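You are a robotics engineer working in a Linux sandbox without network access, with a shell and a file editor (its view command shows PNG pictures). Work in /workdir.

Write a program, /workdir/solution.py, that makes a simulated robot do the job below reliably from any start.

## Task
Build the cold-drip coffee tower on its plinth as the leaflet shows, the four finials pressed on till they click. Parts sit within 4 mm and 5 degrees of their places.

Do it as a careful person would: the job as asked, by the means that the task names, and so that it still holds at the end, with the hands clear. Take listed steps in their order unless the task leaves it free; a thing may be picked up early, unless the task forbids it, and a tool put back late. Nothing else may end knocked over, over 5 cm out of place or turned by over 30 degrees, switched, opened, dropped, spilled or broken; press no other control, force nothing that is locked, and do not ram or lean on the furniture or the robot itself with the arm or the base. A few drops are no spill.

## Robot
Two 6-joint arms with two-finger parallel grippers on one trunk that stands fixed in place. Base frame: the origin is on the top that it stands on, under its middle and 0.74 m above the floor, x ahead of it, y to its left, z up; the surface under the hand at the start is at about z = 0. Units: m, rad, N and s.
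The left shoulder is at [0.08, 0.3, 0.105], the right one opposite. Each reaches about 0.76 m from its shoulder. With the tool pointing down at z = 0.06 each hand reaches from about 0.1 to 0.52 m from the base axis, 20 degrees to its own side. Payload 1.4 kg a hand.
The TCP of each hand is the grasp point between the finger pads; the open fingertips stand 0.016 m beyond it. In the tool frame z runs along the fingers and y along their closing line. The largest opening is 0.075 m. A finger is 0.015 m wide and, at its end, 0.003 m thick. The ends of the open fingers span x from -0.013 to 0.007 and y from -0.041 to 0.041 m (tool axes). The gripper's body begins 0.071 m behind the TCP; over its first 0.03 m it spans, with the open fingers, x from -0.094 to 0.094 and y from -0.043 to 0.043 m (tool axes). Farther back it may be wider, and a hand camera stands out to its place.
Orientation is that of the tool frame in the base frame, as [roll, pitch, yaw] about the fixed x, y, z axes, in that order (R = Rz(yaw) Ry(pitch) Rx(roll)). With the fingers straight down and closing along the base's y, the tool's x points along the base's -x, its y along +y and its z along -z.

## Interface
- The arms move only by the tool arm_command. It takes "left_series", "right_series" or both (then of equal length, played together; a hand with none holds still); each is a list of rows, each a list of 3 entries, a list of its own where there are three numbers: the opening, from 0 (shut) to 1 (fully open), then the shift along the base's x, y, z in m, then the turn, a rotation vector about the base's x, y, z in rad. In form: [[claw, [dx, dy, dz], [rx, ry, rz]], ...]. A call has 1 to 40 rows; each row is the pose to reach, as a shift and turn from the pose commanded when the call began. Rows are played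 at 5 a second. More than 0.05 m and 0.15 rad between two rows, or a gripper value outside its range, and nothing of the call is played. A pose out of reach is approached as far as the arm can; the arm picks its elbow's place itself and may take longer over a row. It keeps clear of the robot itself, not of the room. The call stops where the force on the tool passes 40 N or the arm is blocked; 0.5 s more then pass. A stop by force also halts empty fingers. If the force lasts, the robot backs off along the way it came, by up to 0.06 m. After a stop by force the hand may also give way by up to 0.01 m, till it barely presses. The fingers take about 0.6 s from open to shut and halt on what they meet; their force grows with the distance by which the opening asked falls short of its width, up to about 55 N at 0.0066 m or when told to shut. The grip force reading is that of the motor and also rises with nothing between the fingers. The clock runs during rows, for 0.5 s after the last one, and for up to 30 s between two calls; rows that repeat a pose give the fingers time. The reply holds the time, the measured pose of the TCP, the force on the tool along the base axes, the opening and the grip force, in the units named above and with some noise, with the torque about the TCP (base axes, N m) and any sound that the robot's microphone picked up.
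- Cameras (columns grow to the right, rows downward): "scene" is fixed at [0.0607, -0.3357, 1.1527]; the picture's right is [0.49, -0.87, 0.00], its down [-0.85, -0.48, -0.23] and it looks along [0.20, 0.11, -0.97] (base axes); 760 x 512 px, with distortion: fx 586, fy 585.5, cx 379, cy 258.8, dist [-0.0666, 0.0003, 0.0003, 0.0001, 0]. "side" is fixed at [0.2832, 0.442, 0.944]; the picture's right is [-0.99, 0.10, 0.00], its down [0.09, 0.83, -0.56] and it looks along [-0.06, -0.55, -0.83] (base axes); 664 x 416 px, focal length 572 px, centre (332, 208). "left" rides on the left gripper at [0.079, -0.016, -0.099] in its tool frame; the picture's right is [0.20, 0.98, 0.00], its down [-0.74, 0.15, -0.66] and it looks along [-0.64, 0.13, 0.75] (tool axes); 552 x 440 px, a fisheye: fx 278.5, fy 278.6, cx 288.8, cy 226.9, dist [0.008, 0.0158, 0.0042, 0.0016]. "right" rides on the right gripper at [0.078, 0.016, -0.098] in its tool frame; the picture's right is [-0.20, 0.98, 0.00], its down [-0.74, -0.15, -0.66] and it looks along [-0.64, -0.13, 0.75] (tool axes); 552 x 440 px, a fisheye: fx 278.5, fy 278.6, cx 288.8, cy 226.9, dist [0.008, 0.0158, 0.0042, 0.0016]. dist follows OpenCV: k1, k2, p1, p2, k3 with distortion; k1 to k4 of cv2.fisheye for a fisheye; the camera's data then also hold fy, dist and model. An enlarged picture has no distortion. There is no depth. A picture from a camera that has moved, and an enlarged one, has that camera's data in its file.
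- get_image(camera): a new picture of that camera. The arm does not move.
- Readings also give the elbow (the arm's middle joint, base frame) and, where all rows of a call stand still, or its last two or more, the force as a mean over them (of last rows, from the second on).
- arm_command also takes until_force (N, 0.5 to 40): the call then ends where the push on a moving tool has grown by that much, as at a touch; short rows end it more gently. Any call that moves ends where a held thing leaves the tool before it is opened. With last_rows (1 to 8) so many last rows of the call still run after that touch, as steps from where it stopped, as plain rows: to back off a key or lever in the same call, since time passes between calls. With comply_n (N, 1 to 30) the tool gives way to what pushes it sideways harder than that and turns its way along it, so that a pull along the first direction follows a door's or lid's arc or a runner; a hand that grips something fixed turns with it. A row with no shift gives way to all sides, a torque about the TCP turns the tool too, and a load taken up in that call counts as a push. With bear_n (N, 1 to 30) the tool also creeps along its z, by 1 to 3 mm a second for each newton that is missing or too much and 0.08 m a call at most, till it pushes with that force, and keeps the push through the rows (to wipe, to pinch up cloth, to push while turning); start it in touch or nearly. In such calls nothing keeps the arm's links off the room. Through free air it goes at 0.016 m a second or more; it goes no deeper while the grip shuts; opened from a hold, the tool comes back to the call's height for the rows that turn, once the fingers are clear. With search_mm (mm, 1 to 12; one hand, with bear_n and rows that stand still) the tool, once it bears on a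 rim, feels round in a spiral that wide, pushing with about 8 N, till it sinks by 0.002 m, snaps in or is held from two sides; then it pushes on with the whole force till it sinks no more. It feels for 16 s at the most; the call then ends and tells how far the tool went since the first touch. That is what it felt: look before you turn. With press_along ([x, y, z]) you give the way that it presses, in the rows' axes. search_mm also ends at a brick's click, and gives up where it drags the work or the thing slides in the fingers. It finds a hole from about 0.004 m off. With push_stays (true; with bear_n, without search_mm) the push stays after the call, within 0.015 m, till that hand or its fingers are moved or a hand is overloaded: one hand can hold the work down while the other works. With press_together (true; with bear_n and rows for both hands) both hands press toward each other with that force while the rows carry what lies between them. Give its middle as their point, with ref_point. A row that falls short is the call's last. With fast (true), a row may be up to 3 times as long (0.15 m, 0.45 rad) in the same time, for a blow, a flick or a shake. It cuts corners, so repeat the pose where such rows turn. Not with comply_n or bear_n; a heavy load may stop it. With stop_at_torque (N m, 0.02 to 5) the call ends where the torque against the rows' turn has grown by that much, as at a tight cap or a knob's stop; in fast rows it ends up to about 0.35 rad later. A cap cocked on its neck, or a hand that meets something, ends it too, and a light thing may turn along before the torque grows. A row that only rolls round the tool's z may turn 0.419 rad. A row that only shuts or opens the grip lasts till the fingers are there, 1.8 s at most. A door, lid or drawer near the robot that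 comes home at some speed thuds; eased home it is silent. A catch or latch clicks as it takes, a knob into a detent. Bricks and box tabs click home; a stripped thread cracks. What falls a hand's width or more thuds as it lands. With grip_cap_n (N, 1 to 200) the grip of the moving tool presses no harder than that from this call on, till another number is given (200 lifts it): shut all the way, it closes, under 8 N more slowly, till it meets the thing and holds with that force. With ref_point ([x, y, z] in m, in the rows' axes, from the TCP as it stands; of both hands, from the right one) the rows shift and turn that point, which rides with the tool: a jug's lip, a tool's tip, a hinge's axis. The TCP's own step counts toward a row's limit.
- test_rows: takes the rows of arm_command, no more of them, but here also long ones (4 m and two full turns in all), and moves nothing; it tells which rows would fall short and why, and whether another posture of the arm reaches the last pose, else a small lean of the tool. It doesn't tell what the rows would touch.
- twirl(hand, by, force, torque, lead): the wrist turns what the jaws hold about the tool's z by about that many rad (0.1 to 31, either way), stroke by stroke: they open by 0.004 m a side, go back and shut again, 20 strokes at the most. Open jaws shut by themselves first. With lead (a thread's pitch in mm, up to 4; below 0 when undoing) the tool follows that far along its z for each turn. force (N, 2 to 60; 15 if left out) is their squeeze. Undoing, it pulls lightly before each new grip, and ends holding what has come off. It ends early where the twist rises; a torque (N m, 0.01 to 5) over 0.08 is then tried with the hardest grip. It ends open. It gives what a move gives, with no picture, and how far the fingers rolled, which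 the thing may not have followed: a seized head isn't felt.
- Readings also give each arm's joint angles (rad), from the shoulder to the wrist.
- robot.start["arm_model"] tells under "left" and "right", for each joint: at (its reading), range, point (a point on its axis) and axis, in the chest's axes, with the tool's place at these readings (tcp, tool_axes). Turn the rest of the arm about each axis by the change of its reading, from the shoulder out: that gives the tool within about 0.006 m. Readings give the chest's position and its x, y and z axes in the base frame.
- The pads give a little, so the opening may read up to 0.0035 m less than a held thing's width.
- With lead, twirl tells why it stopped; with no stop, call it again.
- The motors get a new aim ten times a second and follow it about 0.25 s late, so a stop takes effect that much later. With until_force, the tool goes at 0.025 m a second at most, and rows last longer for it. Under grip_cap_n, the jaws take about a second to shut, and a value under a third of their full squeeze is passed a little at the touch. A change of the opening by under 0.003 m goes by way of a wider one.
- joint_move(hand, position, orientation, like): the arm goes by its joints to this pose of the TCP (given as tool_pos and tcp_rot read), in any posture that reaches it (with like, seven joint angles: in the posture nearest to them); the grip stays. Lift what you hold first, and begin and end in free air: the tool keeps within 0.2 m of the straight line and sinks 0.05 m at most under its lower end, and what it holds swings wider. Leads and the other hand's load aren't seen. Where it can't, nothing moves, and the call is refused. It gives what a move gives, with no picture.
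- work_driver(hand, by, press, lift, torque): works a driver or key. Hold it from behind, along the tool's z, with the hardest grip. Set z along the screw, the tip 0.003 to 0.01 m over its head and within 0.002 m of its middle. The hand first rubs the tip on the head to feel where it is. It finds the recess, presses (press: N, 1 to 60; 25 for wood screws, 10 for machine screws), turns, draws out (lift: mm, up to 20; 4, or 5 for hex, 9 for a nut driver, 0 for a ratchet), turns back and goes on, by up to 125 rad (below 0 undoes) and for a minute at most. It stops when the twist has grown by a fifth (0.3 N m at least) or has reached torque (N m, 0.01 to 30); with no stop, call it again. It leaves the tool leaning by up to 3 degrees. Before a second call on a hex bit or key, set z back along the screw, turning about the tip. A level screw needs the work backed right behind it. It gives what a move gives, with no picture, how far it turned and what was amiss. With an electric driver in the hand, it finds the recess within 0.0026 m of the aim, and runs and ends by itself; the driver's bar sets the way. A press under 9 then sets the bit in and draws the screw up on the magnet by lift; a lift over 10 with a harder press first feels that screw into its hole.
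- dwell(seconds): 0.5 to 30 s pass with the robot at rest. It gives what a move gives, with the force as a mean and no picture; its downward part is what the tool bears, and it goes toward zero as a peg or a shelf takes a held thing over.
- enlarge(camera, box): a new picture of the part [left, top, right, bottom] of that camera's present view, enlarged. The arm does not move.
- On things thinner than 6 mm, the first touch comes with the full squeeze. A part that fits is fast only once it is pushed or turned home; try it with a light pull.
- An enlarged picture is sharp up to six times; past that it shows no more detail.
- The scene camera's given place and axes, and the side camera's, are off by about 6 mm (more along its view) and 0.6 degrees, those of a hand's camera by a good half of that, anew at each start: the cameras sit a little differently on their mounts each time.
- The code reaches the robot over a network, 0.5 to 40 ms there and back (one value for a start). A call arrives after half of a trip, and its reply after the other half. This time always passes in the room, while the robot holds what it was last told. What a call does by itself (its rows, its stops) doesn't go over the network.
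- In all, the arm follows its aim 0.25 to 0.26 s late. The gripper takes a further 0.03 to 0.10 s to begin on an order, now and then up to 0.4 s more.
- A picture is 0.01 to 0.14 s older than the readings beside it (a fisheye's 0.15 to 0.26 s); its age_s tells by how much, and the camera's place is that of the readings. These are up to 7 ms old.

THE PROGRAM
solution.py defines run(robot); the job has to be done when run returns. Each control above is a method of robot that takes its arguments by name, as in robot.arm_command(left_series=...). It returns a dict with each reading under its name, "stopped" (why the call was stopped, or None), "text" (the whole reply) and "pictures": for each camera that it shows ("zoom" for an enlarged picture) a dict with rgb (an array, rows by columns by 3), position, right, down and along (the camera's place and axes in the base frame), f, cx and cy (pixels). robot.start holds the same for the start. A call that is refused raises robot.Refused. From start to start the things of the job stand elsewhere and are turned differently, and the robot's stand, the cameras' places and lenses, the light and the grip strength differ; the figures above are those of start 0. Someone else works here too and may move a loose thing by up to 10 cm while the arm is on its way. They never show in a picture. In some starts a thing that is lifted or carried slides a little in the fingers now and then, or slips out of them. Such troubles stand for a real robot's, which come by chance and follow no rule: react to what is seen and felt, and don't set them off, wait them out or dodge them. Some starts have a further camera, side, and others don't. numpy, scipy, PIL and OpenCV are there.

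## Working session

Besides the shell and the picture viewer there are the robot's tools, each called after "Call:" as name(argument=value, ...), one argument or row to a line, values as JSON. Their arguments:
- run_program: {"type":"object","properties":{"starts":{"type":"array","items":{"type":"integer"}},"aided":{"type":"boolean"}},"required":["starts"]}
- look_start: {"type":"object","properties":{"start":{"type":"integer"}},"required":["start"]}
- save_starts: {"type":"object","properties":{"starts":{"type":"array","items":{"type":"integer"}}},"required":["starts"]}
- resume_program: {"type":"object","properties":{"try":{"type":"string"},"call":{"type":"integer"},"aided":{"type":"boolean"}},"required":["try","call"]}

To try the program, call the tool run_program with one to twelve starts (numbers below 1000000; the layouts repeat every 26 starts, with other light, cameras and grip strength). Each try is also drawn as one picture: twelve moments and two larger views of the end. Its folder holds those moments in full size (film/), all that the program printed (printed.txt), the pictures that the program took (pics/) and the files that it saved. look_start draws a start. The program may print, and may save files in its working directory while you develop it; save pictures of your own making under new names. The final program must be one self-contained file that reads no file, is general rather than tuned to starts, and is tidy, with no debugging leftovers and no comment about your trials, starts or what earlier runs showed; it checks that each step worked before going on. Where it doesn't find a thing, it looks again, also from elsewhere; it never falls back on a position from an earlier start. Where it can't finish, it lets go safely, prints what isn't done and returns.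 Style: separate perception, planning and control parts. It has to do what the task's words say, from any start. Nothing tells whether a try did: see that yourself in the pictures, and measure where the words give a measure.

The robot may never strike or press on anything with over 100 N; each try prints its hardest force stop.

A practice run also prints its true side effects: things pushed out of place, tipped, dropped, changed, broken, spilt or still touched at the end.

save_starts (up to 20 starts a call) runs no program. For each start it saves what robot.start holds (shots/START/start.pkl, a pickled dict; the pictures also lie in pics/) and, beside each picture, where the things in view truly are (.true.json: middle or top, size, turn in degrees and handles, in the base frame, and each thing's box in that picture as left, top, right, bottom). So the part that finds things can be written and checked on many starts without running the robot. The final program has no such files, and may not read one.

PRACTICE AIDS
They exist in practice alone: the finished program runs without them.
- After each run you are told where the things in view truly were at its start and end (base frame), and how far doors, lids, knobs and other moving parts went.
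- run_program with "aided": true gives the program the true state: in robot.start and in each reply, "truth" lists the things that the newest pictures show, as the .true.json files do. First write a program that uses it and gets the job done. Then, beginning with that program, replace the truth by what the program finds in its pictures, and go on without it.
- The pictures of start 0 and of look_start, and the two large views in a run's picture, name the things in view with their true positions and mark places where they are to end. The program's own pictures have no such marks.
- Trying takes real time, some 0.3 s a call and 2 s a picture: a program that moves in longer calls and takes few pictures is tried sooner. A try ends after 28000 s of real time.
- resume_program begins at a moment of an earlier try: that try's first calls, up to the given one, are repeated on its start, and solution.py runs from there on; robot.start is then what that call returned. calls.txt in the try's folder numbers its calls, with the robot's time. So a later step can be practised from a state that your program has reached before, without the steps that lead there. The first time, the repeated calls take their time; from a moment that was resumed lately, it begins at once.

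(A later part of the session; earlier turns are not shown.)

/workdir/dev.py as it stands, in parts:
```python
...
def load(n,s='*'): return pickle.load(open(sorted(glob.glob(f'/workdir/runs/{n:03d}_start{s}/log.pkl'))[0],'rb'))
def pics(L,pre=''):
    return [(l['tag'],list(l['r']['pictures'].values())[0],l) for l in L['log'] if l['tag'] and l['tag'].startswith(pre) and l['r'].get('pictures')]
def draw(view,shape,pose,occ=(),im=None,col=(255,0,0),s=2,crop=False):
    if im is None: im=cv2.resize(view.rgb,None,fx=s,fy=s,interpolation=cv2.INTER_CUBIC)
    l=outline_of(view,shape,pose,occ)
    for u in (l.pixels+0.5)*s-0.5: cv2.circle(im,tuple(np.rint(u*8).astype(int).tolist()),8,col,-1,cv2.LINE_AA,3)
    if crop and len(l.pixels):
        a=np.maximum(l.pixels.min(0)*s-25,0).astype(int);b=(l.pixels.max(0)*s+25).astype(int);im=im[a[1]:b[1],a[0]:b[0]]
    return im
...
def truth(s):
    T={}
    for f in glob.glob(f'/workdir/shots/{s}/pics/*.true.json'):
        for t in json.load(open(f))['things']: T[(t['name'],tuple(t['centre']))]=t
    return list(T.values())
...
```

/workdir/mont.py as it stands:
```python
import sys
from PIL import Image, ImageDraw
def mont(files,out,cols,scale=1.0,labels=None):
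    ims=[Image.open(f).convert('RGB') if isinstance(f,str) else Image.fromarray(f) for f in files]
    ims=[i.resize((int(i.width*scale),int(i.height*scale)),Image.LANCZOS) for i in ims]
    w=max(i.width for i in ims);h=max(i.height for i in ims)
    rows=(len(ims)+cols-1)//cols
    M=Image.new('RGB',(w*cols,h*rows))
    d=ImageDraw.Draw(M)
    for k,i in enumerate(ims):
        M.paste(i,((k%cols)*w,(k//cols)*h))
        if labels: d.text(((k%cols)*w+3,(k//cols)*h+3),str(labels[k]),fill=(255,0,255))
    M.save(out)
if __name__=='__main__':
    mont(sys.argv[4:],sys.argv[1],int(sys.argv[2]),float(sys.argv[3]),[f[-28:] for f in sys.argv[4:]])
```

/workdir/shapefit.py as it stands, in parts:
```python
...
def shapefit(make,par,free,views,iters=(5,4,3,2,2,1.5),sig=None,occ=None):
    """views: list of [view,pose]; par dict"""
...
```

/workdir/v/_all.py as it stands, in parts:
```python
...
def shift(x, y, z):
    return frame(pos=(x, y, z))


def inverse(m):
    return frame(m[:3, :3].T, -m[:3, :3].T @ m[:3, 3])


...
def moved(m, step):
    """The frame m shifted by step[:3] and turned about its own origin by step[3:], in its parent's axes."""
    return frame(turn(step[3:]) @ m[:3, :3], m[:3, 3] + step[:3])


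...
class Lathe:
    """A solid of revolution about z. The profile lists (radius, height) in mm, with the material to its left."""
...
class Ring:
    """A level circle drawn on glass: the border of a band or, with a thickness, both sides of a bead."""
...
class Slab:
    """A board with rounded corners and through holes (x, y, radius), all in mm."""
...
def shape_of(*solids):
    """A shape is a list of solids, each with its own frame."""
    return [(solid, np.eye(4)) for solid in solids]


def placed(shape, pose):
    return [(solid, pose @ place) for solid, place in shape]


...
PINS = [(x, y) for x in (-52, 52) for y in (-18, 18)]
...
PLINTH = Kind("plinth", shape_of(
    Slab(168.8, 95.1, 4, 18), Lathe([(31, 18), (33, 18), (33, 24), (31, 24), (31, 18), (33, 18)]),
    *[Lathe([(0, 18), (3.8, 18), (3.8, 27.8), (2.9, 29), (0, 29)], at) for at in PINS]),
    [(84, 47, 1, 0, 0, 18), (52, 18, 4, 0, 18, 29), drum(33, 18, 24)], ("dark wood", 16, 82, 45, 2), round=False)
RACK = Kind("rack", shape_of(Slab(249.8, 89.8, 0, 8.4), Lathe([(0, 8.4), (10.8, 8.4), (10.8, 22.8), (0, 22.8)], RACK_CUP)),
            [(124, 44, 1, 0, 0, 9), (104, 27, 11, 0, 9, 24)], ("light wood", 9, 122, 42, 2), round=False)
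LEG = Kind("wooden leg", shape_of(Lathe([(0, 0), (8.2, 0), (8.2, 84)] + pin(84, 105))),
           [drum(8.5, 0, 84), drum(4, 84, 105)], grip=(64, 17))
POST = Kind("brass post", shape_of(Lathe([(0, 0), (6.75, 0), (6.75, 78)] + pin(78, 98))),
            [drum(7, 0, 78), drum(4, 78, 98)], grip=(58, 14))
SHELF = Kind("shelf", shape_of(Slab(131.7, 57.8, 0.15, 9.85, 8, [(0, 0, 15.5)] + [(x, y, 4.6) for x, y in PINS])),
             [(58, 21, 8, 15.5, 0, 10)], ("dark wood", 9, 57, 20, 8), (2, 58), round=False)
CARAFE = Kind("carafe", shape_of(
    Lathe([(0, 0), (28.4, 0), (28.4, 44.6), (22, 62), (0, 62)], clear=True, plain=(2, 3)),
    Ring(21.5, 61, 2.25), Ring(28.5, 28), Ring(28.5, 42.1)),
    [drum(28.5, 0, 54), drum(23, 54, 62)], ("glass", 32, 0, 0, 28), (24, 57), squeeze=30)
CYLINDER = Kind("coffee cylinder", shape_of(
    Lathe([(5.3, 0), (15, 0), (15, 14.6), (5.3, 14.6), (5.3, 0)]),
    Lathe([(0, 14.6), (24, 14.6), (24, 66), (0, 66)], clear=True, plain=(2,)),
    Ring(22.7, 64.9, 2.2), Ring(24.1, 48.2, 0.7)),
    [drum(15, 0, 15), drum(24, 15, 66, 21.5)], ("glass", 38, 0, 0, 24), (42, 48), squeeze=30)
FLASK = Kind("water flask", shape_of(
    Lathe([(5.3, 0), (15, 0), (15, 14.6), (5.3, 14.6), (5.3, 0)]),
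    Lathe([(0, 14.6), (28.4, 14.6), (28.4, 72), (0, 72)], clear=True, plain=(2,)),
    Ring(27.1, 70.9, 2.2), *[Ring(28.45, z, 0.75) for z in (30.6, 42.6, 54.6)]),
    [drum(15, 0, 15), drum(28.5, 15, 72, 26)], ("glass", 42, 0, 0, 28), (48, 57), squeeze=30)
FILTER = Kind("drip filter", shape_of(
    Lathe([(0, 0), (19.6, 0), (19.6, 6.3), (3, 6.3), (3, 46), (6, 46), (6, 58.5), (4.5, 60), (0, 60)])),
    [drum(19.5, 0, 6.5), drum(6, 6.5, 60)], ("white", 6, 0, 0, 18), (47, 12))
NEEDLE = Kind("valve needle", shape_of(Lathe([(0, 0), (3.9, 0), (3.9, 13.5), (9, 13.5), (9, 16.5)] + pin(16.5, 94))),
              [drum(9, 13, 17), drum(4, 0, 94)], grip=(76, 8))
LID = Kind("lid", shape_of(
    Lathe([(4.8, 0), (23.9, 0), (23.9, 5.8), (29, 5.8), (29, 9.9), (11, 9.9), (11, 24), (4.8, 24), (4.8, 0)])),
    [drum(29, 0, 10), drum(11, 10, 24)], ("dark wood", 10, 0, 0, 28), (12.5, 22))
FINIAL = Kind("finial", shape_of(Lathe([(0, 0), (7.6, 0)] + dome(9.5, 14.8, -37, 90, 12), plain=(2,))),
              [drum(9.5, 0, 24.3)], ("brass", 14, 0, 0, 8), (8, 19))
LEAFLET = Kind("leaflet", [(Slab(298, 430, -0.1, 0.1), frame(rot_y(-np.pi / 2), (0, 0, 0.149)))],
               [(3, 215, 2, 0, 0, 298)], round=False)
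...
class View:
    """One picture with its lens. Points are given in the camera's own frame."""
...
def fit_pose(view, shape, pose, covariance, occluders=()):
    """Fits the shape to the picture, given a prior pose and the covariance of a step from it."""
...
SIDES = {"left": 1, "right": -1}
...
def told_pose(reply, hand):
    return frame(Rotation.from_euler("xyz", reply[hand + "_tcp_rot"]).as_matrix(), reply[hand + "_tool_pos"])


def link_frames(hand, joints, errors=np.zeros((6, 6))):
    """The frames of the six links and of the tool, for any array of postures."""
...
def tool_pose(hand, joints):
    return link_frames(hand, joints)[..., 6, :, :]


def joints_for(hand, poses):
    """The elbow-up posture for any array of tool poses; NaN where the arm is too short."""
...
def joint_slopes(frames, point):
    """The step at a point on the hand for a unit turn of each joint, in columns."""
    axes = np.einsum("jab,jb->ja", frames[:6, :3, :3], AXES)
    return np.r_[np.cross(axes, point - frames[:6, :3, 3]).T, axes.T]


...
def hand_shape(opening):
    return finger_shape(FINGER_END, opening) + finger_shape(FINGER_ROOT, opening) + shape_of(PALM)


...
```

```bash
cd /workdir; cat > rv.py <<'E'
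from dev import *
def getrun(n,s):
    L=load(n,s);F=pickle.load(open(f'/workdir/runs/{n:03d}_start{s}/fits.pkl','rb'));return L,F
def viewof(L,i):
    p=dict(list(L['log'][i]['r']['pictures'].values())[0])
    if p['rgb'].ndim<3: p['rgb']=cv2.imdecode(p['rgb'],1)
    return View(p)
KINDS={k.name:k for k in (PLINTH,RACK,LEG,POST,SHELF,CARAFE,CYLINDER,FLASK,FILTER,NEEDLE,LID,FINIAL,LEAFLET)}
def occ_of(f):
    o=placed(hand_shape(f['opening']),inverse(f['mount'])) if f['mount'] is not None else []
    for n,p in f['others']: o+=placed(KINDS[n].shape,p)
    return o
def show(L,F,calls,out,cols=3,s=1,over=True):
    ims=[]
    for f in F['fits']:
        if f['call']+1 in calls:
            v=viewof(L,f['call']);im=cv2.resize(v.rgb,None,fx=s,fy=s,interpolation=cv2.INTER_CUBIC)
            if over: im=draw(v,KINDS[f['kind']].shape,f['pose'],occ_of(f) if not f['riders'] else (),im,s=s)
            cv2.putText(im,'%d %s %.2f'%(f['call']+1,f['kind'],f['q']),(5,20),0,.6,(0,0,255),2);ims.append(cv2.resize(im,(int(552*s),int(440*s))))
    while len(ims)%cols: ims.append(ims[0]*0)
    cv2.imwrite(out,np.vstack([np.hstack(ims[i:i+cols]) for i in range(0,len(ims),cols)])[...,::-1])
E
cat > h2.py <<'E'
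from rv import *
L,F=getrun(10,1)
show(L,F,[49,51,83,85,98,58],'v/a.png',3,1,False)
E
python3 h2.py
```

```text
(no output)
```

View /workdir/v/a.png

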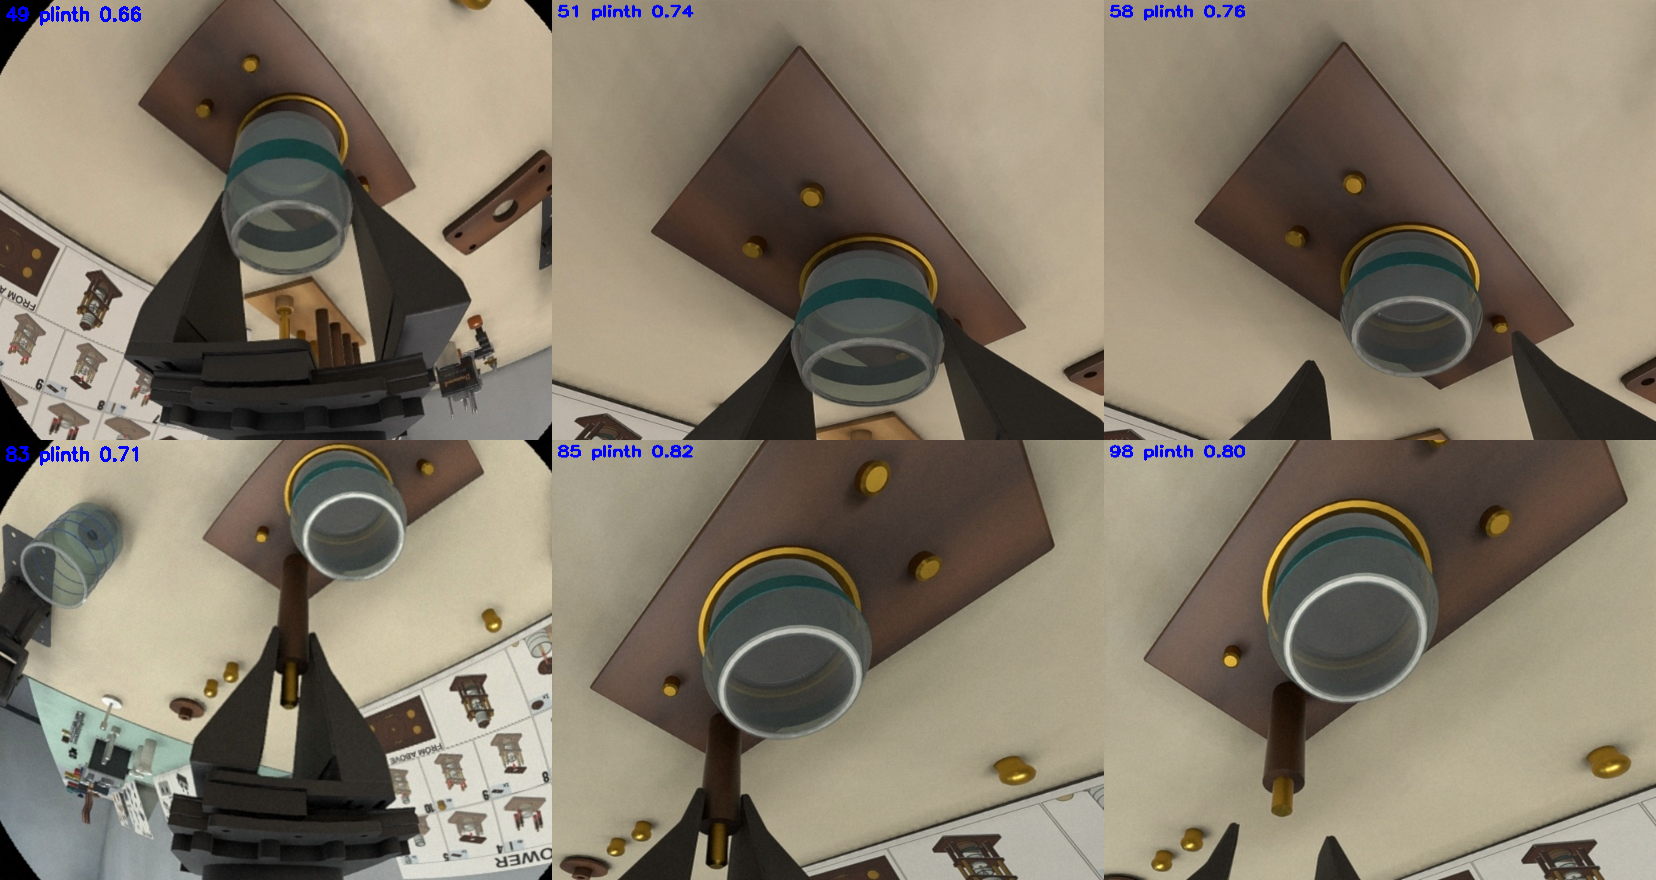

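```bash
cd /workdir; cat > h2.py <<'E'
from rv import *
L,F=getrun(10,1)
f=[f for f in F['fits'] if f['call']+1==98][0];v=viewof(L,f['call'])
s=4
im=cv2.resize(v.rgb,None,fx=s,fy=s,interpolation=cv2.INTER_CUBIC)
im=(255*(im/255.)**.6).astype(np.uint8)
im=draw(v,PLINTH.shape,f['pose'],occ_of(f),im,s=s)
cv2.imwrite('v/a.png',im[:1300,100:2200,::-1])
E
python3 h2.py; cat shapefit.py; cat f3.py | head -50
```

```text
from dev import *
def allpts(shape,pose):
    P=[];F=[]
    for solid,place in shape:
        pl=pose@place;p,t,f=solid.outline(inverse(pl)[:3,3]);P.append(apply(pl,p));F.append(f)
    return np.concatenate(P),np.concatenate(F)
def shapefit(make,par,free,views,iters=(5,4,3,2,2,1.5),sig=None,occ=None):
    """views: list of [view,pose]; par dict"""
    from scipy.spatial import cKDTree
    par={k:v+1.37e-3*(i+1)/len(par) for i,(k,v) in enumerate(par.items())};p0=dict(par)
    for reach in iters:
        n=len(free);H=np.eye(n)/4.0;g=np.array([p0[k]-par[k] for k in free])/4.0;sh=make(par);shs=[make({**par,k:par[k]+1e-4}) for k in free];back=[]
        for vi,(v,pose) in enumerate(views):
            v.responses(1);line=outline_of(v,sh,pose,occ[vi] if occ else ());A,F=allpts(sh,pose);idx=cKDTree(A).query(line.points)[1]
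            sl=np.einsum('ni,nij->nj',line.normals,v.slopes(line.points))
            Js=np.array([np.sum(sl*(allpts(s,pose)[0][idx]-A[idx]),1)/1e-4 for s in shs]).T
            Jp=np.einsum('ni,nij->nj',line.normals,line.motion);gaps,clear=v.nearest_edges(line.pixels,line.normals,reach)
            w=clear*np.clip(1-(gaps/reach/1.3)**2,0,1)**2
            Hp=Jp.T@(w[:,None]*Jp)+np.diag([1e4]*3+[1e2]*3);B=Jp.T@(w[:,None]*Js);gp=Jp.T@(w*gaps)
            H+=Js.T@(w[:,None]*Js)-B.T@np.linalg.solve(Hp,B);g+=Js.T@(w*gaps)-B.T@np.linalg.solve(Hp,gp);back.append((Hp,B,gp))
        d=np.linalg.solve(H,g)
        for k,x in zip(free,d): par[k]+=x
        for vw,(Hp,B,gp) in zip(views,back): vw[1]=moved(vw[1],np.linalg.solve(Hp,gp-B@d))
    sd=np.sqrt(np.diag(np.linalg.inv(H)))
    print(' '.join(f'{k}={par[k]:.2f}({s:.2f})' for k,s in zip(free,sd)))
    return par
from shapefit import *
D=pickle.load(open('v/cal.pkl','rb'))
views=[[View(r[3]),r[4]] for s in (8,34) for r in D[s] if r[0].startswith('cal')][::2]
def make(p):
    return shape_of(Slab(p['L'],p['W'],p['b'],18),Lathe([(p['ri'],18),(p['ro'],18),(p['ro'],p['rh']),(p['ri'],p['rh']),(p['ri'],18),(p['ro'],18)]),
      *[Lathe([(0,18),(p['pr'],18),(p['pr'],p['pc']),(p['pt'],p['ph']),(0,p['ph'])],(x,y)) for x in(-52,52) for y in(-p['py'],p['py'])])
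par=dict(L=168,W=95,b=4,ri=30.5,ro=33,rh=23,pr=4,pc=26,pt=2.4,ph=28,py=18)
par=shapefit(make,par,list(par),views)
v,P=views[1];mont([draw(v,make(par),P,crop=True) for v,P in views[:2]],'v/a.png',2,1)
print([round(fit_pose(v,make(par),P,np.eye(6)*1e-6).quality,2) for v,P in views[:10]])
```

View /workdir/v/a.png

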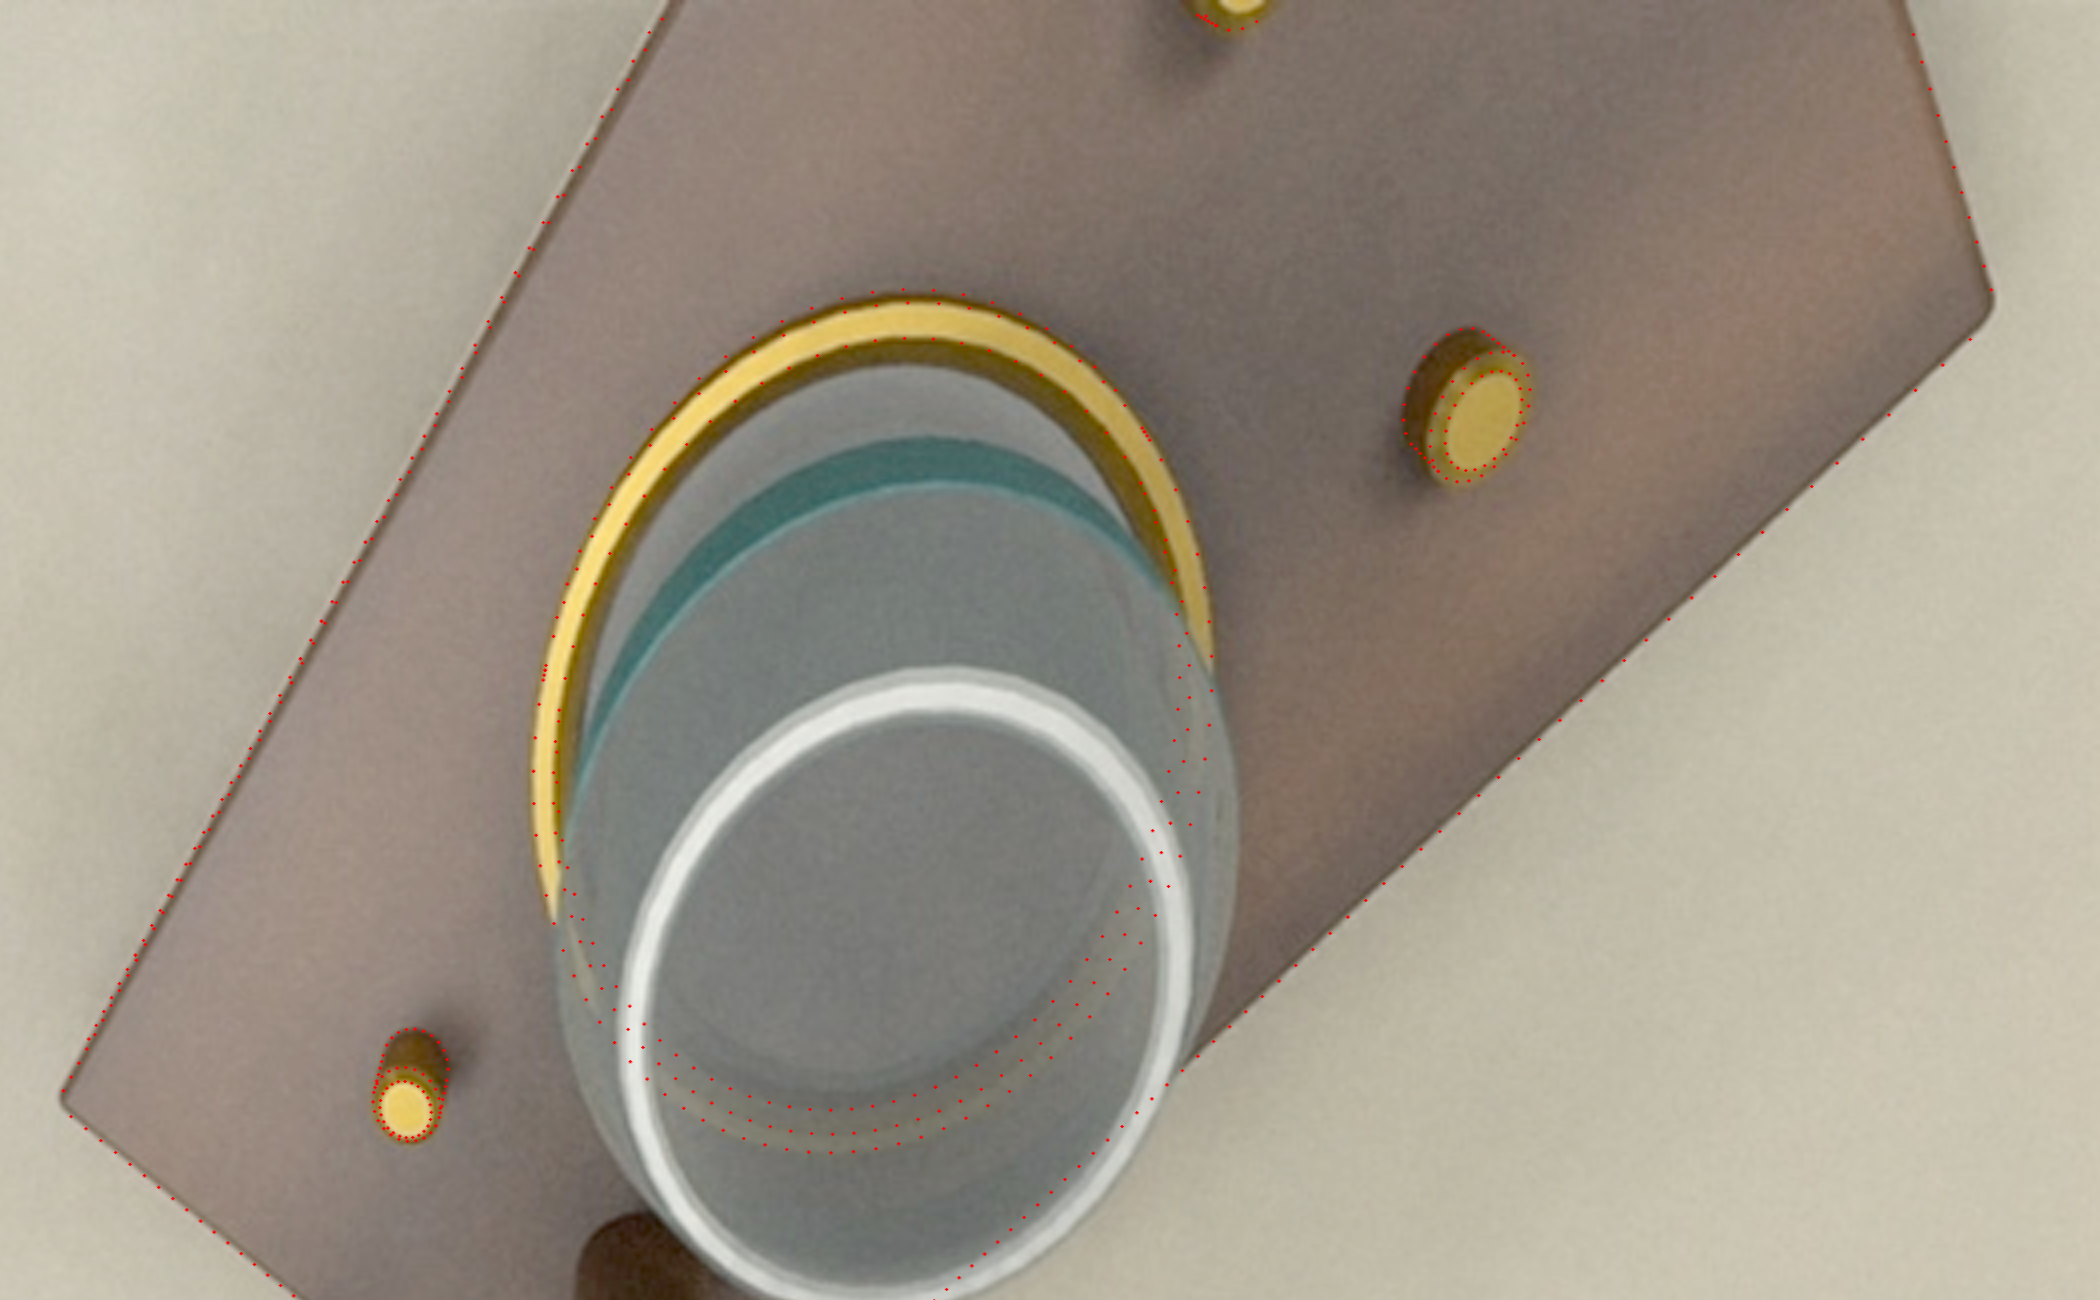

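```bash
cd /workdir
cat > h3.py <<'E'
from rv import *
from shapefit import shapefit
R=[getrun(10,s) for s in (1,3)]
def views(kind,n=24,cond=lambda f:True):
    out=[(L,f) for L,F in R for f in F['fits'] if f['kind']==kind and f['q']>.6 and f['cam'] in SIDES and not f['riders'] and f['n']>100 and cond(f)]
    out=out[::max(1,len(out)//n)]
    print(kind,len(out))
    return [[viewof(L,f['call']),f['pose']] for L,f in out],[occ_of(f) for L,f in out]
which=sys.argv[1:]
if 'plinth' in which:
    V,O=views('plinth',30)
    def make(p):
        return shape_of(Slab(p['L'],p['W'],p['b']-.05,p['b']),Lathe([(p['ri'],18),(p['ro'],18),(p['ro'],p['rh']),(p['ri'],p['rh']),(p['ri'],18),(p['ro'],18)]),
          *[Lathe([(0,18),(p['pr'],18),(p['pr'],p['pc']),(p['pt'],p['ph']),(0,p['ph'])],(x,y)) for x in(-52,52) for y in(-p['py'],p['py'])])
    par=dict(L=170,W=96,b=17,ri=31,ro=33,rh=24,pr=3.9,pc=27.8,pt=2.8,ph=29,py=18)
    shapefit(make,par,list(par),V,occ=O,iters=(4,3,3,2,2,1.5))
for name,r,h,H in (('wooden leg',8.2,84,105),('brass post',6.75,78,98)):
  if name.split()[1] in which:
    V,O=views(name,30)
    make=lambda p: shape_of(Lathe([(0,0),(p['r'],0),(p['r'],p['h']),(p['pr'],p['h']),(p['pr'],p['pc']),(p['pt'],H),(0,H)]))
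    par=dict(r=r,h=h,pr=3.9,pc=H-1.6,pt=2.4);shapefit(make,par,list(par),V,occ=O,iters=(3,3,2,2,1.5))
if 'shelf' in which:
    V,O=views('shelf',30)
    make=lambda p: shape_of(Slab(p['L'],p['W'],p['b'],9.85,p['c'],[(0,0,p['R'])]+[(x,y*p['py']/18,p['r']) for x,y in PINS]))
    par=dict(L=131.7,W=57.8,b=.15,c=8.3,R=15.5,r=4.6,py=18);shapefit(make,par,list(par),V,occ=O,iters=(3,3,2,2,1.5))
if 'glass' in which:
    V,O=views('carafe')
    make=lambda p: shape_of(Lathe([(0,0),(p['r'],0),(p['r'],p['s']),(22,62),(0,62)],clear=True,plain=(2,3)),Ring(p['rr'],61,p['t']),Ring(p['r']+.1,p['a']),Ring(p['r']+.1,p['b']))
    par=dict(r=28.4,s=44.6,rr=21.5,t=2.25,a=28,b=42.1);shapefit(make,par,list(par),V,occ=O,iters=(3,3,2,2,1.5))
    V,O=views('coffee cylinder')
    make=lambda p: shape_of(Lathe([(p['i'],0),(p['sp'],0),(p['sp'],p['h']),(p['i'],p['h']),(p['i'],0)]),Lathe([(0,p['h']),(p['r'],p['h']),(p['r'],66),(0,66)],clear=True,plain=(2,)),Ring(p['rr'],64.9,p['t']),Ring(p['r']+.1,p['a'],.7))
    par=dict(i=5.3,sp=15,h=14.6,r=24,rr=22.7,t=2.2,a=48.2);shapefit(make,par,list(par),V,occ=O,iters=(3,3,2,2,1.5))
    V,O=views('drip filter')
    make=lambda p: shape_of(Lathe([(0,0),(p['r'],0),(p['r'],p['h']),(p['s'],p['h']),(p['s'],p['k']),(p['kr'],p['k']),(p['kr'],58.5),(4.5,60),(0,60)]))
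    par=dict(r=19.6,h=6.3,s=3,k=46,kr=6);shapefit(make,par,list(par),V,occ=O,iters=(3,3,2,2,1.5))
E
(python3 h3.py plinth leg > v/o1 2>&1 &) ; python3 h3.py post shelf glass; sleep 20; cat v/o1; python3 -c "
from dev import *
print({t['name']:t['size'] for t in truth(1)})"
```

```text
brass post 36
r=6.92(0.01) h=78.04(0.03) pr=3.92(0.01) pc=96.54(0.02) pt=2.45(0.02)
shelf 34
L=131.80(0.03) W=57.46(0.03) b=0.18(0.01) c=8.04(0.04) R=15.45(0.01) r=4.53(0.01) py=17.95(0.01)
carafe 14
r=28.47(0.03) s=45.21(0.09) rr=21.69(0.03) t=2.05(0.01) a=28.43(0.04) b=42.77(0.03)
coffee cylinder 13
i=5.32(0.02) sp=15.25(0.02) h=14.68(0.03) r=24.40(0.02) rr=23.13(0.02) t=2.14(0.01) a=48.20(0.02)
drip filter 14
r=20.22(0.02) h=6.65(0.02) s=3.10(0.01) k=45.98(0.03) kr=6.15(0.01)
plinth 38
L=169.95(0.04) W=95.95(0.03) b=16.53(0.03) ri=31.19(0.01) ro=33.03(0.01) rh=23.76(0.04) pr=3.89(0.01) pc=27.23(0.05) pt=2.80(0.01) ph=28.82(0.05) py=18.03(0.01)
wooden leg 31
r=8.25(0.01) h=84.14(0.03) pr=3.87(0.01) pc=103.47(0.02) pt=2.42(0.01)
{'wooden leg': [0.017, 0.017, 0.105], 'brass post': [0.014, 0.014, 0.098], 'tower shelf': [0.132, 0.058, 0.01], 'carafe': [0.057, 0.057, 0.062], 'narrow coffee cylinder': [0.048, 0.048, 0.066], 'wide water flask': [0.057, 0.057, 0.072], 'drip filter': [0.039, 0.039, 0.06], 'valve needle': [0.018, 0.018, 0.094], 'flask lid': [0.058, 0.058, 0.024]}
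```

```bash
cd /workdir; grep -n "STEP\|placed\|entered\|down" runs/010_start1/notes.txt | sed -n 14,50p | cut -c1-120; cat > h2.py <<'E'
from rv import *
L,F=getrun(10,1)
print([(f['call']+1,f['kind'][:8],f['held']) for f in F['fits'] if f['kind'] in('coffee cylinder','drip filter')])
E
python3 h2.py
```

```text
99:153   entered -6.1 [ 1.4 -1.2 -4.9 -5.5 -3.9  0.2]
100:154   down [ 1.5 -2.  -2.1 -5.9 -6.3 -1.1] [1.5, -2.0, 8.6]
103:159   placed 0.89 [-2.   1.7  3.6] 0.2
105:160 STEP wooden leg left 1.08 16
123:182   entered -5.9 [ 1.2 -0.1 -5.1 -0.2 -2.3 -4.1]
124:183   down [ 0.9 -0.3 -1.6 -0.2 -2.2 -1.2] [1.6, -1.7, 8.2]
127:188   placed 0.79 [-2.7  0.2  4. ] 1.4
129:189 STEP shelf left 0.96 16
155:219   entered -4.4 [ -0.7   1.8 -16.6   7.2   1.2   1.2]
156:220   down [ -5.7   8.9 -12.4  54.2  37.5   0.4] [1.5, -1.8, 7.7]
168:232   entered -1.7 [  0.6  -0.5 -19.3   2.7   2.9  -1.1]
182:247   entered -7.7 [  0.2  -0.3 -13.3 -12.4  -8.4   0. ]
183:248   down [ 0.1  0.5  1.8 -4.8 -2.4  0.3] [2.3, -4.2, 2.5]
186:253   placed 0.88 [ 0.1 -1.5 -2.9] 1.6
188:254 STEP coffee cylinder right 1.08 24
209:283   entered -9.6 [ 0.9  1.  -5.  11.4 -7.1 -0.9]
210:284   down [ 0.3 -0.4 -0.4 -7.   4.7 -2.9] [1.7, 1.9, 3.8]
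213:289   placed 0.62 [-0.4  0.1  0.4] 0.9
215:290 STEP drip filter right 0.33 24
238:318   entered -8.5 [  0.1   0.5 -40.5   6.9  -3.2   2.3]
239:319   down [ 0.3  0.7 -2.6 -7.5  5.9  2.9] [0.5, -0.2, 4.0]
242:324   placed 0.66 [-0.5  0.2  2.2] 1.3
244:325 STEP brass post left 1.04 30
265:353   entered -9.7 [ 0.4 -0.4 -1.3 -9.5 -4.2  1.5]
266:354   down [-0.2  0.5 -0.4  4.1  4.   1.2] [1.6, -2.2, 3.6]
269:359   placed 0.79 [-0.8 -0.9  1.3] 0.5
271:360 STEP brass post left 0.93 42
294:388   entered -8.5 [ 0.1 -0.3 -2.5 -8.  -6.2 -0.6]
295:389   down [-0.1  0.7  0.6  0.2 -1.3 -1.3] [0.3, -2.2, 3.2]
298:394   placed 0.75 [ 0.  -0.2  0.1] 0.7
300:395 STEP brass post left 1.04 30
325:425   entered -6.6 [-0.   0.2 -4.4 -5.7 -5.1 -0.1]
326:426   down [-0.4  0.4  1.8 -0.1 -1.1 -0.7] [2.0, -2.1, 2.7]
329:431   placed 0.82 [ 0.3 -0.5 -0.7] 0.5
331:432 STEP brass post left 0.96 36
356:462   entered -6.3 [-0.  -0.5 -4.7 -6.5 -6.  -7.7]
357:463   down [-0.   0.2  1.6  1.4  0.7 -2.6] [1.5, -1.4, 2.6]
[(259, 'coffee c', False), (261, 'coffee c', False), (263, 'coffee c', False), (266, 'coffee c', False), (268, 'coffee c', True), (270, 'coffee c', True), (272, 'coffee c', True), (289, 'coffee c', False), (290, 'coffee c', False), (292, 'drip fil', False), (294, 'drip fil', False), (296, 'drip fil', False), (299, 'drip fil', False), (301, 'drip fil', True), (303, 'drip fil', True), (305, 'drip fil', True), (307, 'coffee c', False), (310, 'coffee c', False), (324, 'drip fil', False), (325, 'drip fil', False)]
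```

```bash
cd /workdir; cat > h2.py <<'E'
from rv import *
L,F=getrun(10,1)
show(L,F,[272,289,303,324,490,500],'v/a.png',3,1.2,True)
E
python3 h2.py
```

```text
(no output)
```

View /workdir/v/a.png

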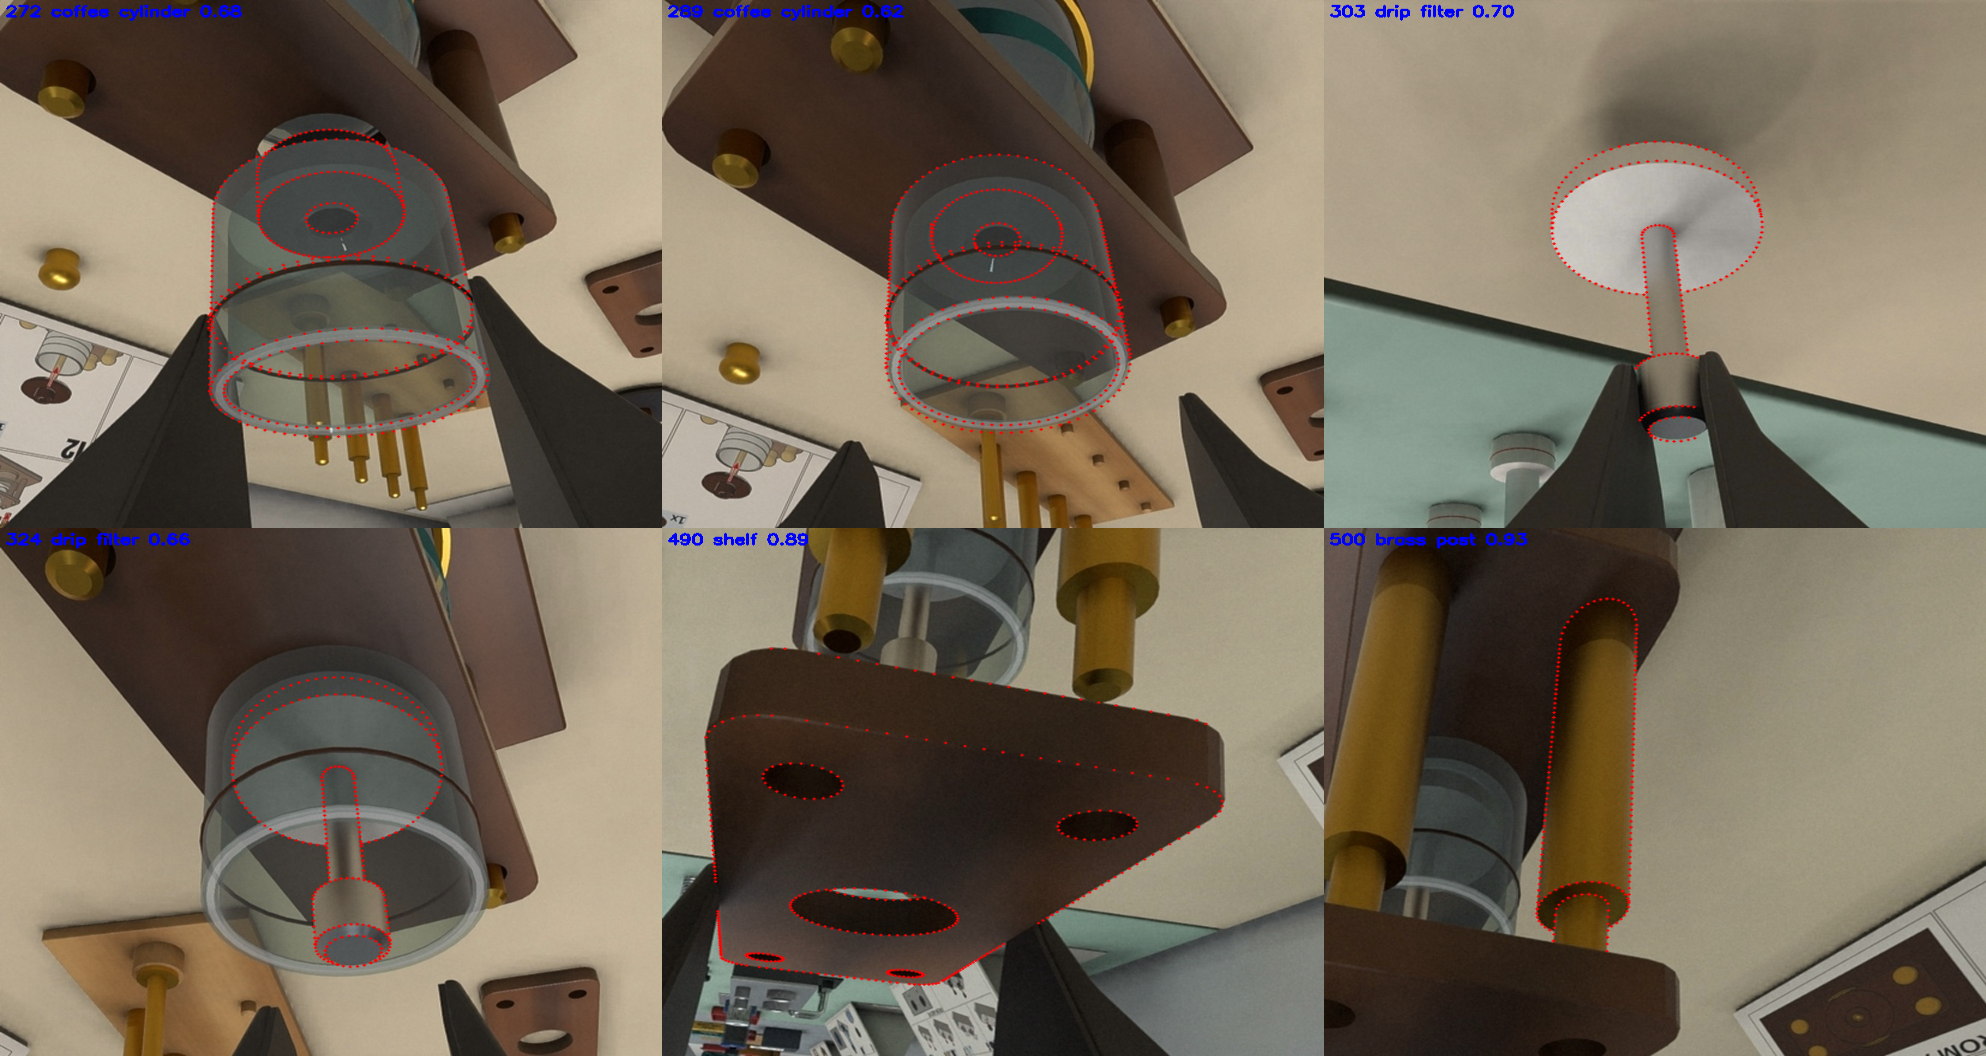

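```bash
cd /workdir; cat >> h3.py <<'E'
if 'glass2' in which:
    V,O=views('coffee cylinder')
    make=lambda p: shape_of(Lathe([(p['i'],0),(p['c'],0),(p['sp'],p['ch']),(p['sp'],p['h']),(p['i'],p['h']),(p['i'],0)]),Lathe([(0,p['g']),(23.95,p['g']),(23.95,66),(0,66)],clear=True,plain=(2,)),Ring(p['rr'],65,p['t']),Ring(p['ar'],p['a'],.7))
    par=dict(i=5.3,c=13,ch=2,sp=15,h=16,g=16,rr=22.7,t=2.1,a=49,ar=24.1)
    for v in V: v[1]=v[1]@shift(0,0,-.0012)
    shapefit(make,par,list(par),V,occ=O,iters=(5,4,3,3,2,2,1.5))
    ims=[draw(v,make(par),P,o,s=1) for (v,P),o in zip(V,O)]
    V,O=views('drip filter')
    make=lambda p: shape_of(Lathe([(0,0),(p['c'],0),(19.45,p['ch']),(19.45,p['h']),(p['s'],p['h']),(p['s'],p['k']),(p['kr'],p['k']),(p['kr'],p['kc']),(p['kt'],60),(0,60)]))
    par=dict(c=17.5,ch=2,h=8,s=3,k=46.5,kr=6,kc=58.5,kt=4.5)
    for v in V: v[1]=v[1]@shift(0,0,-.0015)
    shapefit(make,par,list(par),V,occ=O,iters=(5,4,3,3,2,2,1.5))
if 'plinth2' in which:
    V,O=views('plinth',30)
    for b in (0,1.5,4,8,18.4):
        sh=shape_of(Slab(169.9,95.9,b,18.5),Lathe([(31.1,20),(33,20),(33,25.9),(31.1,25.9),(31.1,20),(33,20)]),*[Lathe([(0,20),(3.9,20),(3.9,29.5),(2.75,31),(0,31)],at) for at in PINS])
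        fs=[fit_pose(v,sh,P@shift(0,0,-.002),np.eye(6)*1e-7+np.diag([0,0,0,1,1,1])*1e-5,o) for (v,P),o in zip(V,O)]
        print(b,np.mean([f.quality for f in fs]),np.mean([f.quality*len(f.points) for f in fs]))
E
(python3 h3.py plinth2 > v/o1 2>&1 &) ; python3 h3.py glass2; sleep 45; cat v/o1
```

```text
coffee cylinder 13
i=5.24(0.02) c=13.00(2.00) ch=1.28(0.06) sp=14.96(0.01) h=15.79(0.04) g=15.81(0.05) rr=22.32(0.02) t=2.05(0.01) a=49.22(0.02) ar=24.18(0.01)
drip filter 14
c=17.43(0.07) ch=2.73(0.07) h=9.09(0.06) s=2.98(0.01) k=46.66(0.05) kr=5.94(0.01) kc=58.40(0.04) kt=4.46(0.02)
plinth 38
0 0.6981376001709386 401.0442410566305
1.5 0.7538286369097861 431.58316569736127
4 0.7527763670996616 430.42118487075754
8 0.7438534200191498 423.808288075422
18.4 0.7659775050062883 435.6000904785959
```

```bash
cd /workdir; cat > lag.py <<'E'
from rv import *
def lags(L):
    aim={h:told_pose(L['start'],h) for h in SIDES};q={h:joints_for(h,aim[h]) for h in SIDES};out=[]
    for i,l in enumerate(L['log']):
        if l['name']!='arm_command': continue
        for h in SIDES:
            rows=l['args'].get(h+'_series')
            if not rows: continue
            A=np.array([joints_for(h,moved(aim[h],np.r_[r[1],r[2]])) for r in rows]);aim[h]=moved(aim[h],np.r_[rows[-1][1],rows[-1][2]])
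            q1=joints_for(h,told_pose(l['r'],h));w=l['r'][h+'_grip_width'];ff=l['r'][h+'_finger_force']
            out.append(dict(i=i+1,h=h,A=A,q0=q[h],q=q1,w=w,load=round(w*1000) if ff>15 else 0,F=l['r'][h+'_force']));q[h]=q1
    return out
if __name__=='__main__':
    np.set_printoptions(precision=1)
    D=lags(load(10,1))+lags(load(10,3))
    for ld in sorted({d['load'] for d in D}):
        S=[d for d in D if d['load']==ld and len(d['A'])>7]
        if len(S)<3: continue
        print('load',ld,len(S))
        for j in range(6):
            r=[(np.sign(d['A'][-1,j]-d['A'][-3,j]),d['A'][-1,j]-d['q'][j],joint_slopes(link_frames(d['h'],d['q']),tool_pose(d['h'],d['q'])[:3,3])[2,j]) for d in S if abs(d['A'][-1,j]-d['A'][-3,j])>.008]
            r=np.array(r).reshape(-1,3)
            print('  j',j,*['%+d: n%d %.1f+-%.1f'%(s,(r[:,0]==s).sum(),1000*r[r[:,0]==s,1].mean(),1000*r[r[:,0]==s,1].std()) for s in(1,-1) if (r[:,0]==s).any()],'lever %.2f'%r[:,2].mean() if len(r) else '')
E
python3 lag.py; python3 - <<'E'
import sys;sys.path.insert(0,'/workdir')
from lag import *
np.set_printoptions(precision=1)
for d in lags(load(10,1)):
    if 454<d['i']<464 or 475<d['i']<482: print(d['i'],len(d['A']),'cmd-q0',(d['A'][-1]-d['q0'])*1000,'moved',(d['q']-d['q0'])*1000,'lag',(d['A'][-1]-d['q'])*1000)
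E
```

```text
load 0 82
  j 0 +1: n23 3.8+-4.3 -1: n11 -3.0+-4.0 lever 0.00
  j 1 +1: n25 8.0+-8.6 -1: n18 -9.2+-4.6 lever -0.28
  j 2 +1: n38 11.6+-5.8 -1: n22 -9.9+-13.2 lever -0.28
  j 3 +1: n23 11.7+-4.2 -1: n33 -14.6+-5.6 lever -0.04
  j 4 +1: n5 8.5+-2.6 -1: n7 -9.6+-3.5 lever -0.00
  j 5 +1: n8 9.9+-4.3 -1: n12 -7.5+-5.4 lever 0.00
load 11 8
  j 0 +1: n1 5.4+-0.0 lever 0.00
  j 1 +1: n2 3.9+-0.0 -1: n1 -12.1+-0.0 lever -0.26
  j 2 +1: n4 20.5+-3.1 -1: n4 -12.0+-6.8 lever -0.30
  j 3 +1: n4 8.7+-5.3 -1: n4 -17.4+-4.0 lever -0.06
  j 4 
  j 5 -1: n1 -8.0+-0.0 lever 0.00
load 12 14
  j 0 +1: n1 -0.0+-0.0 -1: n3 -3.6+-0.6 lever 0.00
  j 1 +1: n3 9.8+-4.7 -1: n1 -22.1+-0.0 lever -0.33
  j 2 +1: n5 15.5+-4.1 -1: n9 -12.0+-7.2 lever -0.32
  j 3 +1: n9 5.1+-4.9 -1: n5 -19.0+-3.4 lever -0.08
  j 4 +1: n1 10.9+-0.0 lever 0.01
  j 5 +1: n3 10.6+-2.4 lever -0.00
load 16 17
  j 0 -1: n1 -4.4+-0.0 lever 0.00
  j 1 +1: n8 8.7+-5.3 -1: n2 -7.1+-4.0 lever -0.29
  j 2 +1: n7 8.6+-6.3 -1: n9 -14.2+-5.0 lever -0.26
  j 3 +1: n8 11.6+-4.4 -1: n9 -14.1+-4.7 lever -0.01
  j 4 -1: n1 -1.5+-0.0 lever 0.01
  j 5 +1: n1 10.0+-0.0 -1: n2 -5.1+-2.3 lever -0.00
load 56 4
  j 0 +1: n2 3.6+-1.2 lever 0.00
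  j 1 
  j 2 -1: n2 -15.8+-3.6 lever -0.24
  j 3 +1: n2 10.7+-1.0 -1: n1 -21.7+-0.0 lever -0.01
  j 4 -1: n1 -11.1+-0.0 lever 0.01
  j 5 -1: n1 -10.4+-0.0 lever -0.00
load 57 12
  j 0 -1: n3 -0.2+-5.2 lever 0.00
  j 1 +1: n5 4.5+-4.6 -1: n1 -8.8+-0.0 lever -0.26
  j 2 +1: n5 28.4+-6.4 -1: n6 -8.0+-7.8 lever -0.27
  j 3 +1: n3 10.9+-6.7 -1: n6 8.9+-19.7 lever -0.04
  j 4 +1: n1 11.8+-0.0 lever 0.02
  j 5 +1: n3 9.3+-4.5 lever -0.00
455 5 cmd-q0 [  0.    0.    0.    0.  -20.9 -36.9] moved [  0.9  -0.6  -0.7   2.6  -8.8 -33. ] lag [ -0.9   0.6   0.7  -2.6 -12.1  -3.9]
456 5 cmd-q0 [  0.    0.   -0.    0.  -14.6 -15. ] moved [-3.8  2.3 -1.5  4.9 -6.5 -8.7] lag [ 3.8 -2.3  1.5 -4.9 -8.1 -6.3]
457 5 cmd-q0 [  0.   -0.    0.    0.  -17.5 -24.6] moved [  0.5  -1.6   1.2   2.   -4.8 -13.5] lag [ -0.5   1.6  -1.2  -2.  -12.7 -11.1]
458 5 cmd-q0 [-0.  15.8  2.7  0.  -0.  20.4] moved [ -0.9  12.1 -13.    6.5   1.1  13.7] lag [ 0.9  3.7 15.6 -6.5 -1.1  6.8]
459 5 cmd-q0 [  0.    0.   -0.    0.  -12.7 -19.1] moved [ -0.9   0.4  -1.1   3.1  -2.3 -11.6] lag [  0.9  -0.4   1.1  -3.1 -10.4  -7.5]
460 5 cmd-q0 [  0.    0.    0.    0.  -15.  -19.6] moved [  0.1  -0.1   1.8   1.3  -3.  -10.3] lag [ -0.1   0.1  -1.8  -1.3 -12.   -9.3]
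461 5 cmd-q0 [  0.    0.   -0.    0.  -15.5 -23.1] moved [ -1.4  -0.1  -0.6   2.1  -8.8 -19.3] lag [ 1.4  0.1  0.6 -2.1 -6.8 -3.8]
462 11 cmd-q0 [  7.4 -36.8  75.7 -81.   34.9  92.6] moved [  7.6 -17.   54.6 -58.9  27.   78.7] lag [ -0.2 -19.7  21.1 -22.1   7.9  13.9]
463 4 cmd-q0 [ -3.8 -26.   59.4 -54.5   3.1  14.4] moved [ -4.7 -15.6  43.9 -39.8  -0.7   3.6] lag [  1.  -10.4  15.5 -14.7   3.8  10.8]
476 5 cmd-q0 [  0.   21.2   0.  -18.1   0.    0. ] moved [-1.7  8.  -0.1 -0.8 -0.3 -2.5] lag [  1.7  13.3   0.1 -17.3   0.3   2.5]
477 5 cmd-q0 [ -6.7  -0.    0.    0.    0.  -27.1] moved [ -4.1   0.2  -1.2   2.6   0.4 -24.8] lag [-2.6 -0.2  1.2 -2.6 -0.4 -2.3]
478 5 cmd-q0 [  0.    0.    0.    0.  -11.5  -0. ] moved [ 4.7 -1.6  0.9  0.5  1.8  3.9] lag [ -4.7   1.6  -0.9  -0.5 -13.4  -3.9]
479 5 cmd-q0 [  0.   16.2   0.  -17.9 -11.1  20.7] moved [ 0.1  2.  -1.2 -5.8  2.7 18.3] lag [ -0.1  14.3   1.2 -12.1 -13.8   2.4]
480 5 cmd-q0 [ -0.    0.    0.   -0.  -12.7  -0. ] moved [-0.3  0.2 -0.4  1.8 -1.9  0.3] lag [  0.3  -0.2   0.4  -1.8 -10.8  -0.3]
481 5 cmd-q0 [  0.    0.    0.   -0.  -11.4 -13.4] moved [ 0.2 -0.9  0.4  0.9  3.2 -2.3] lag [ -0.2   0.9  -0.4  -0.9 -14.6 -11.1]
```

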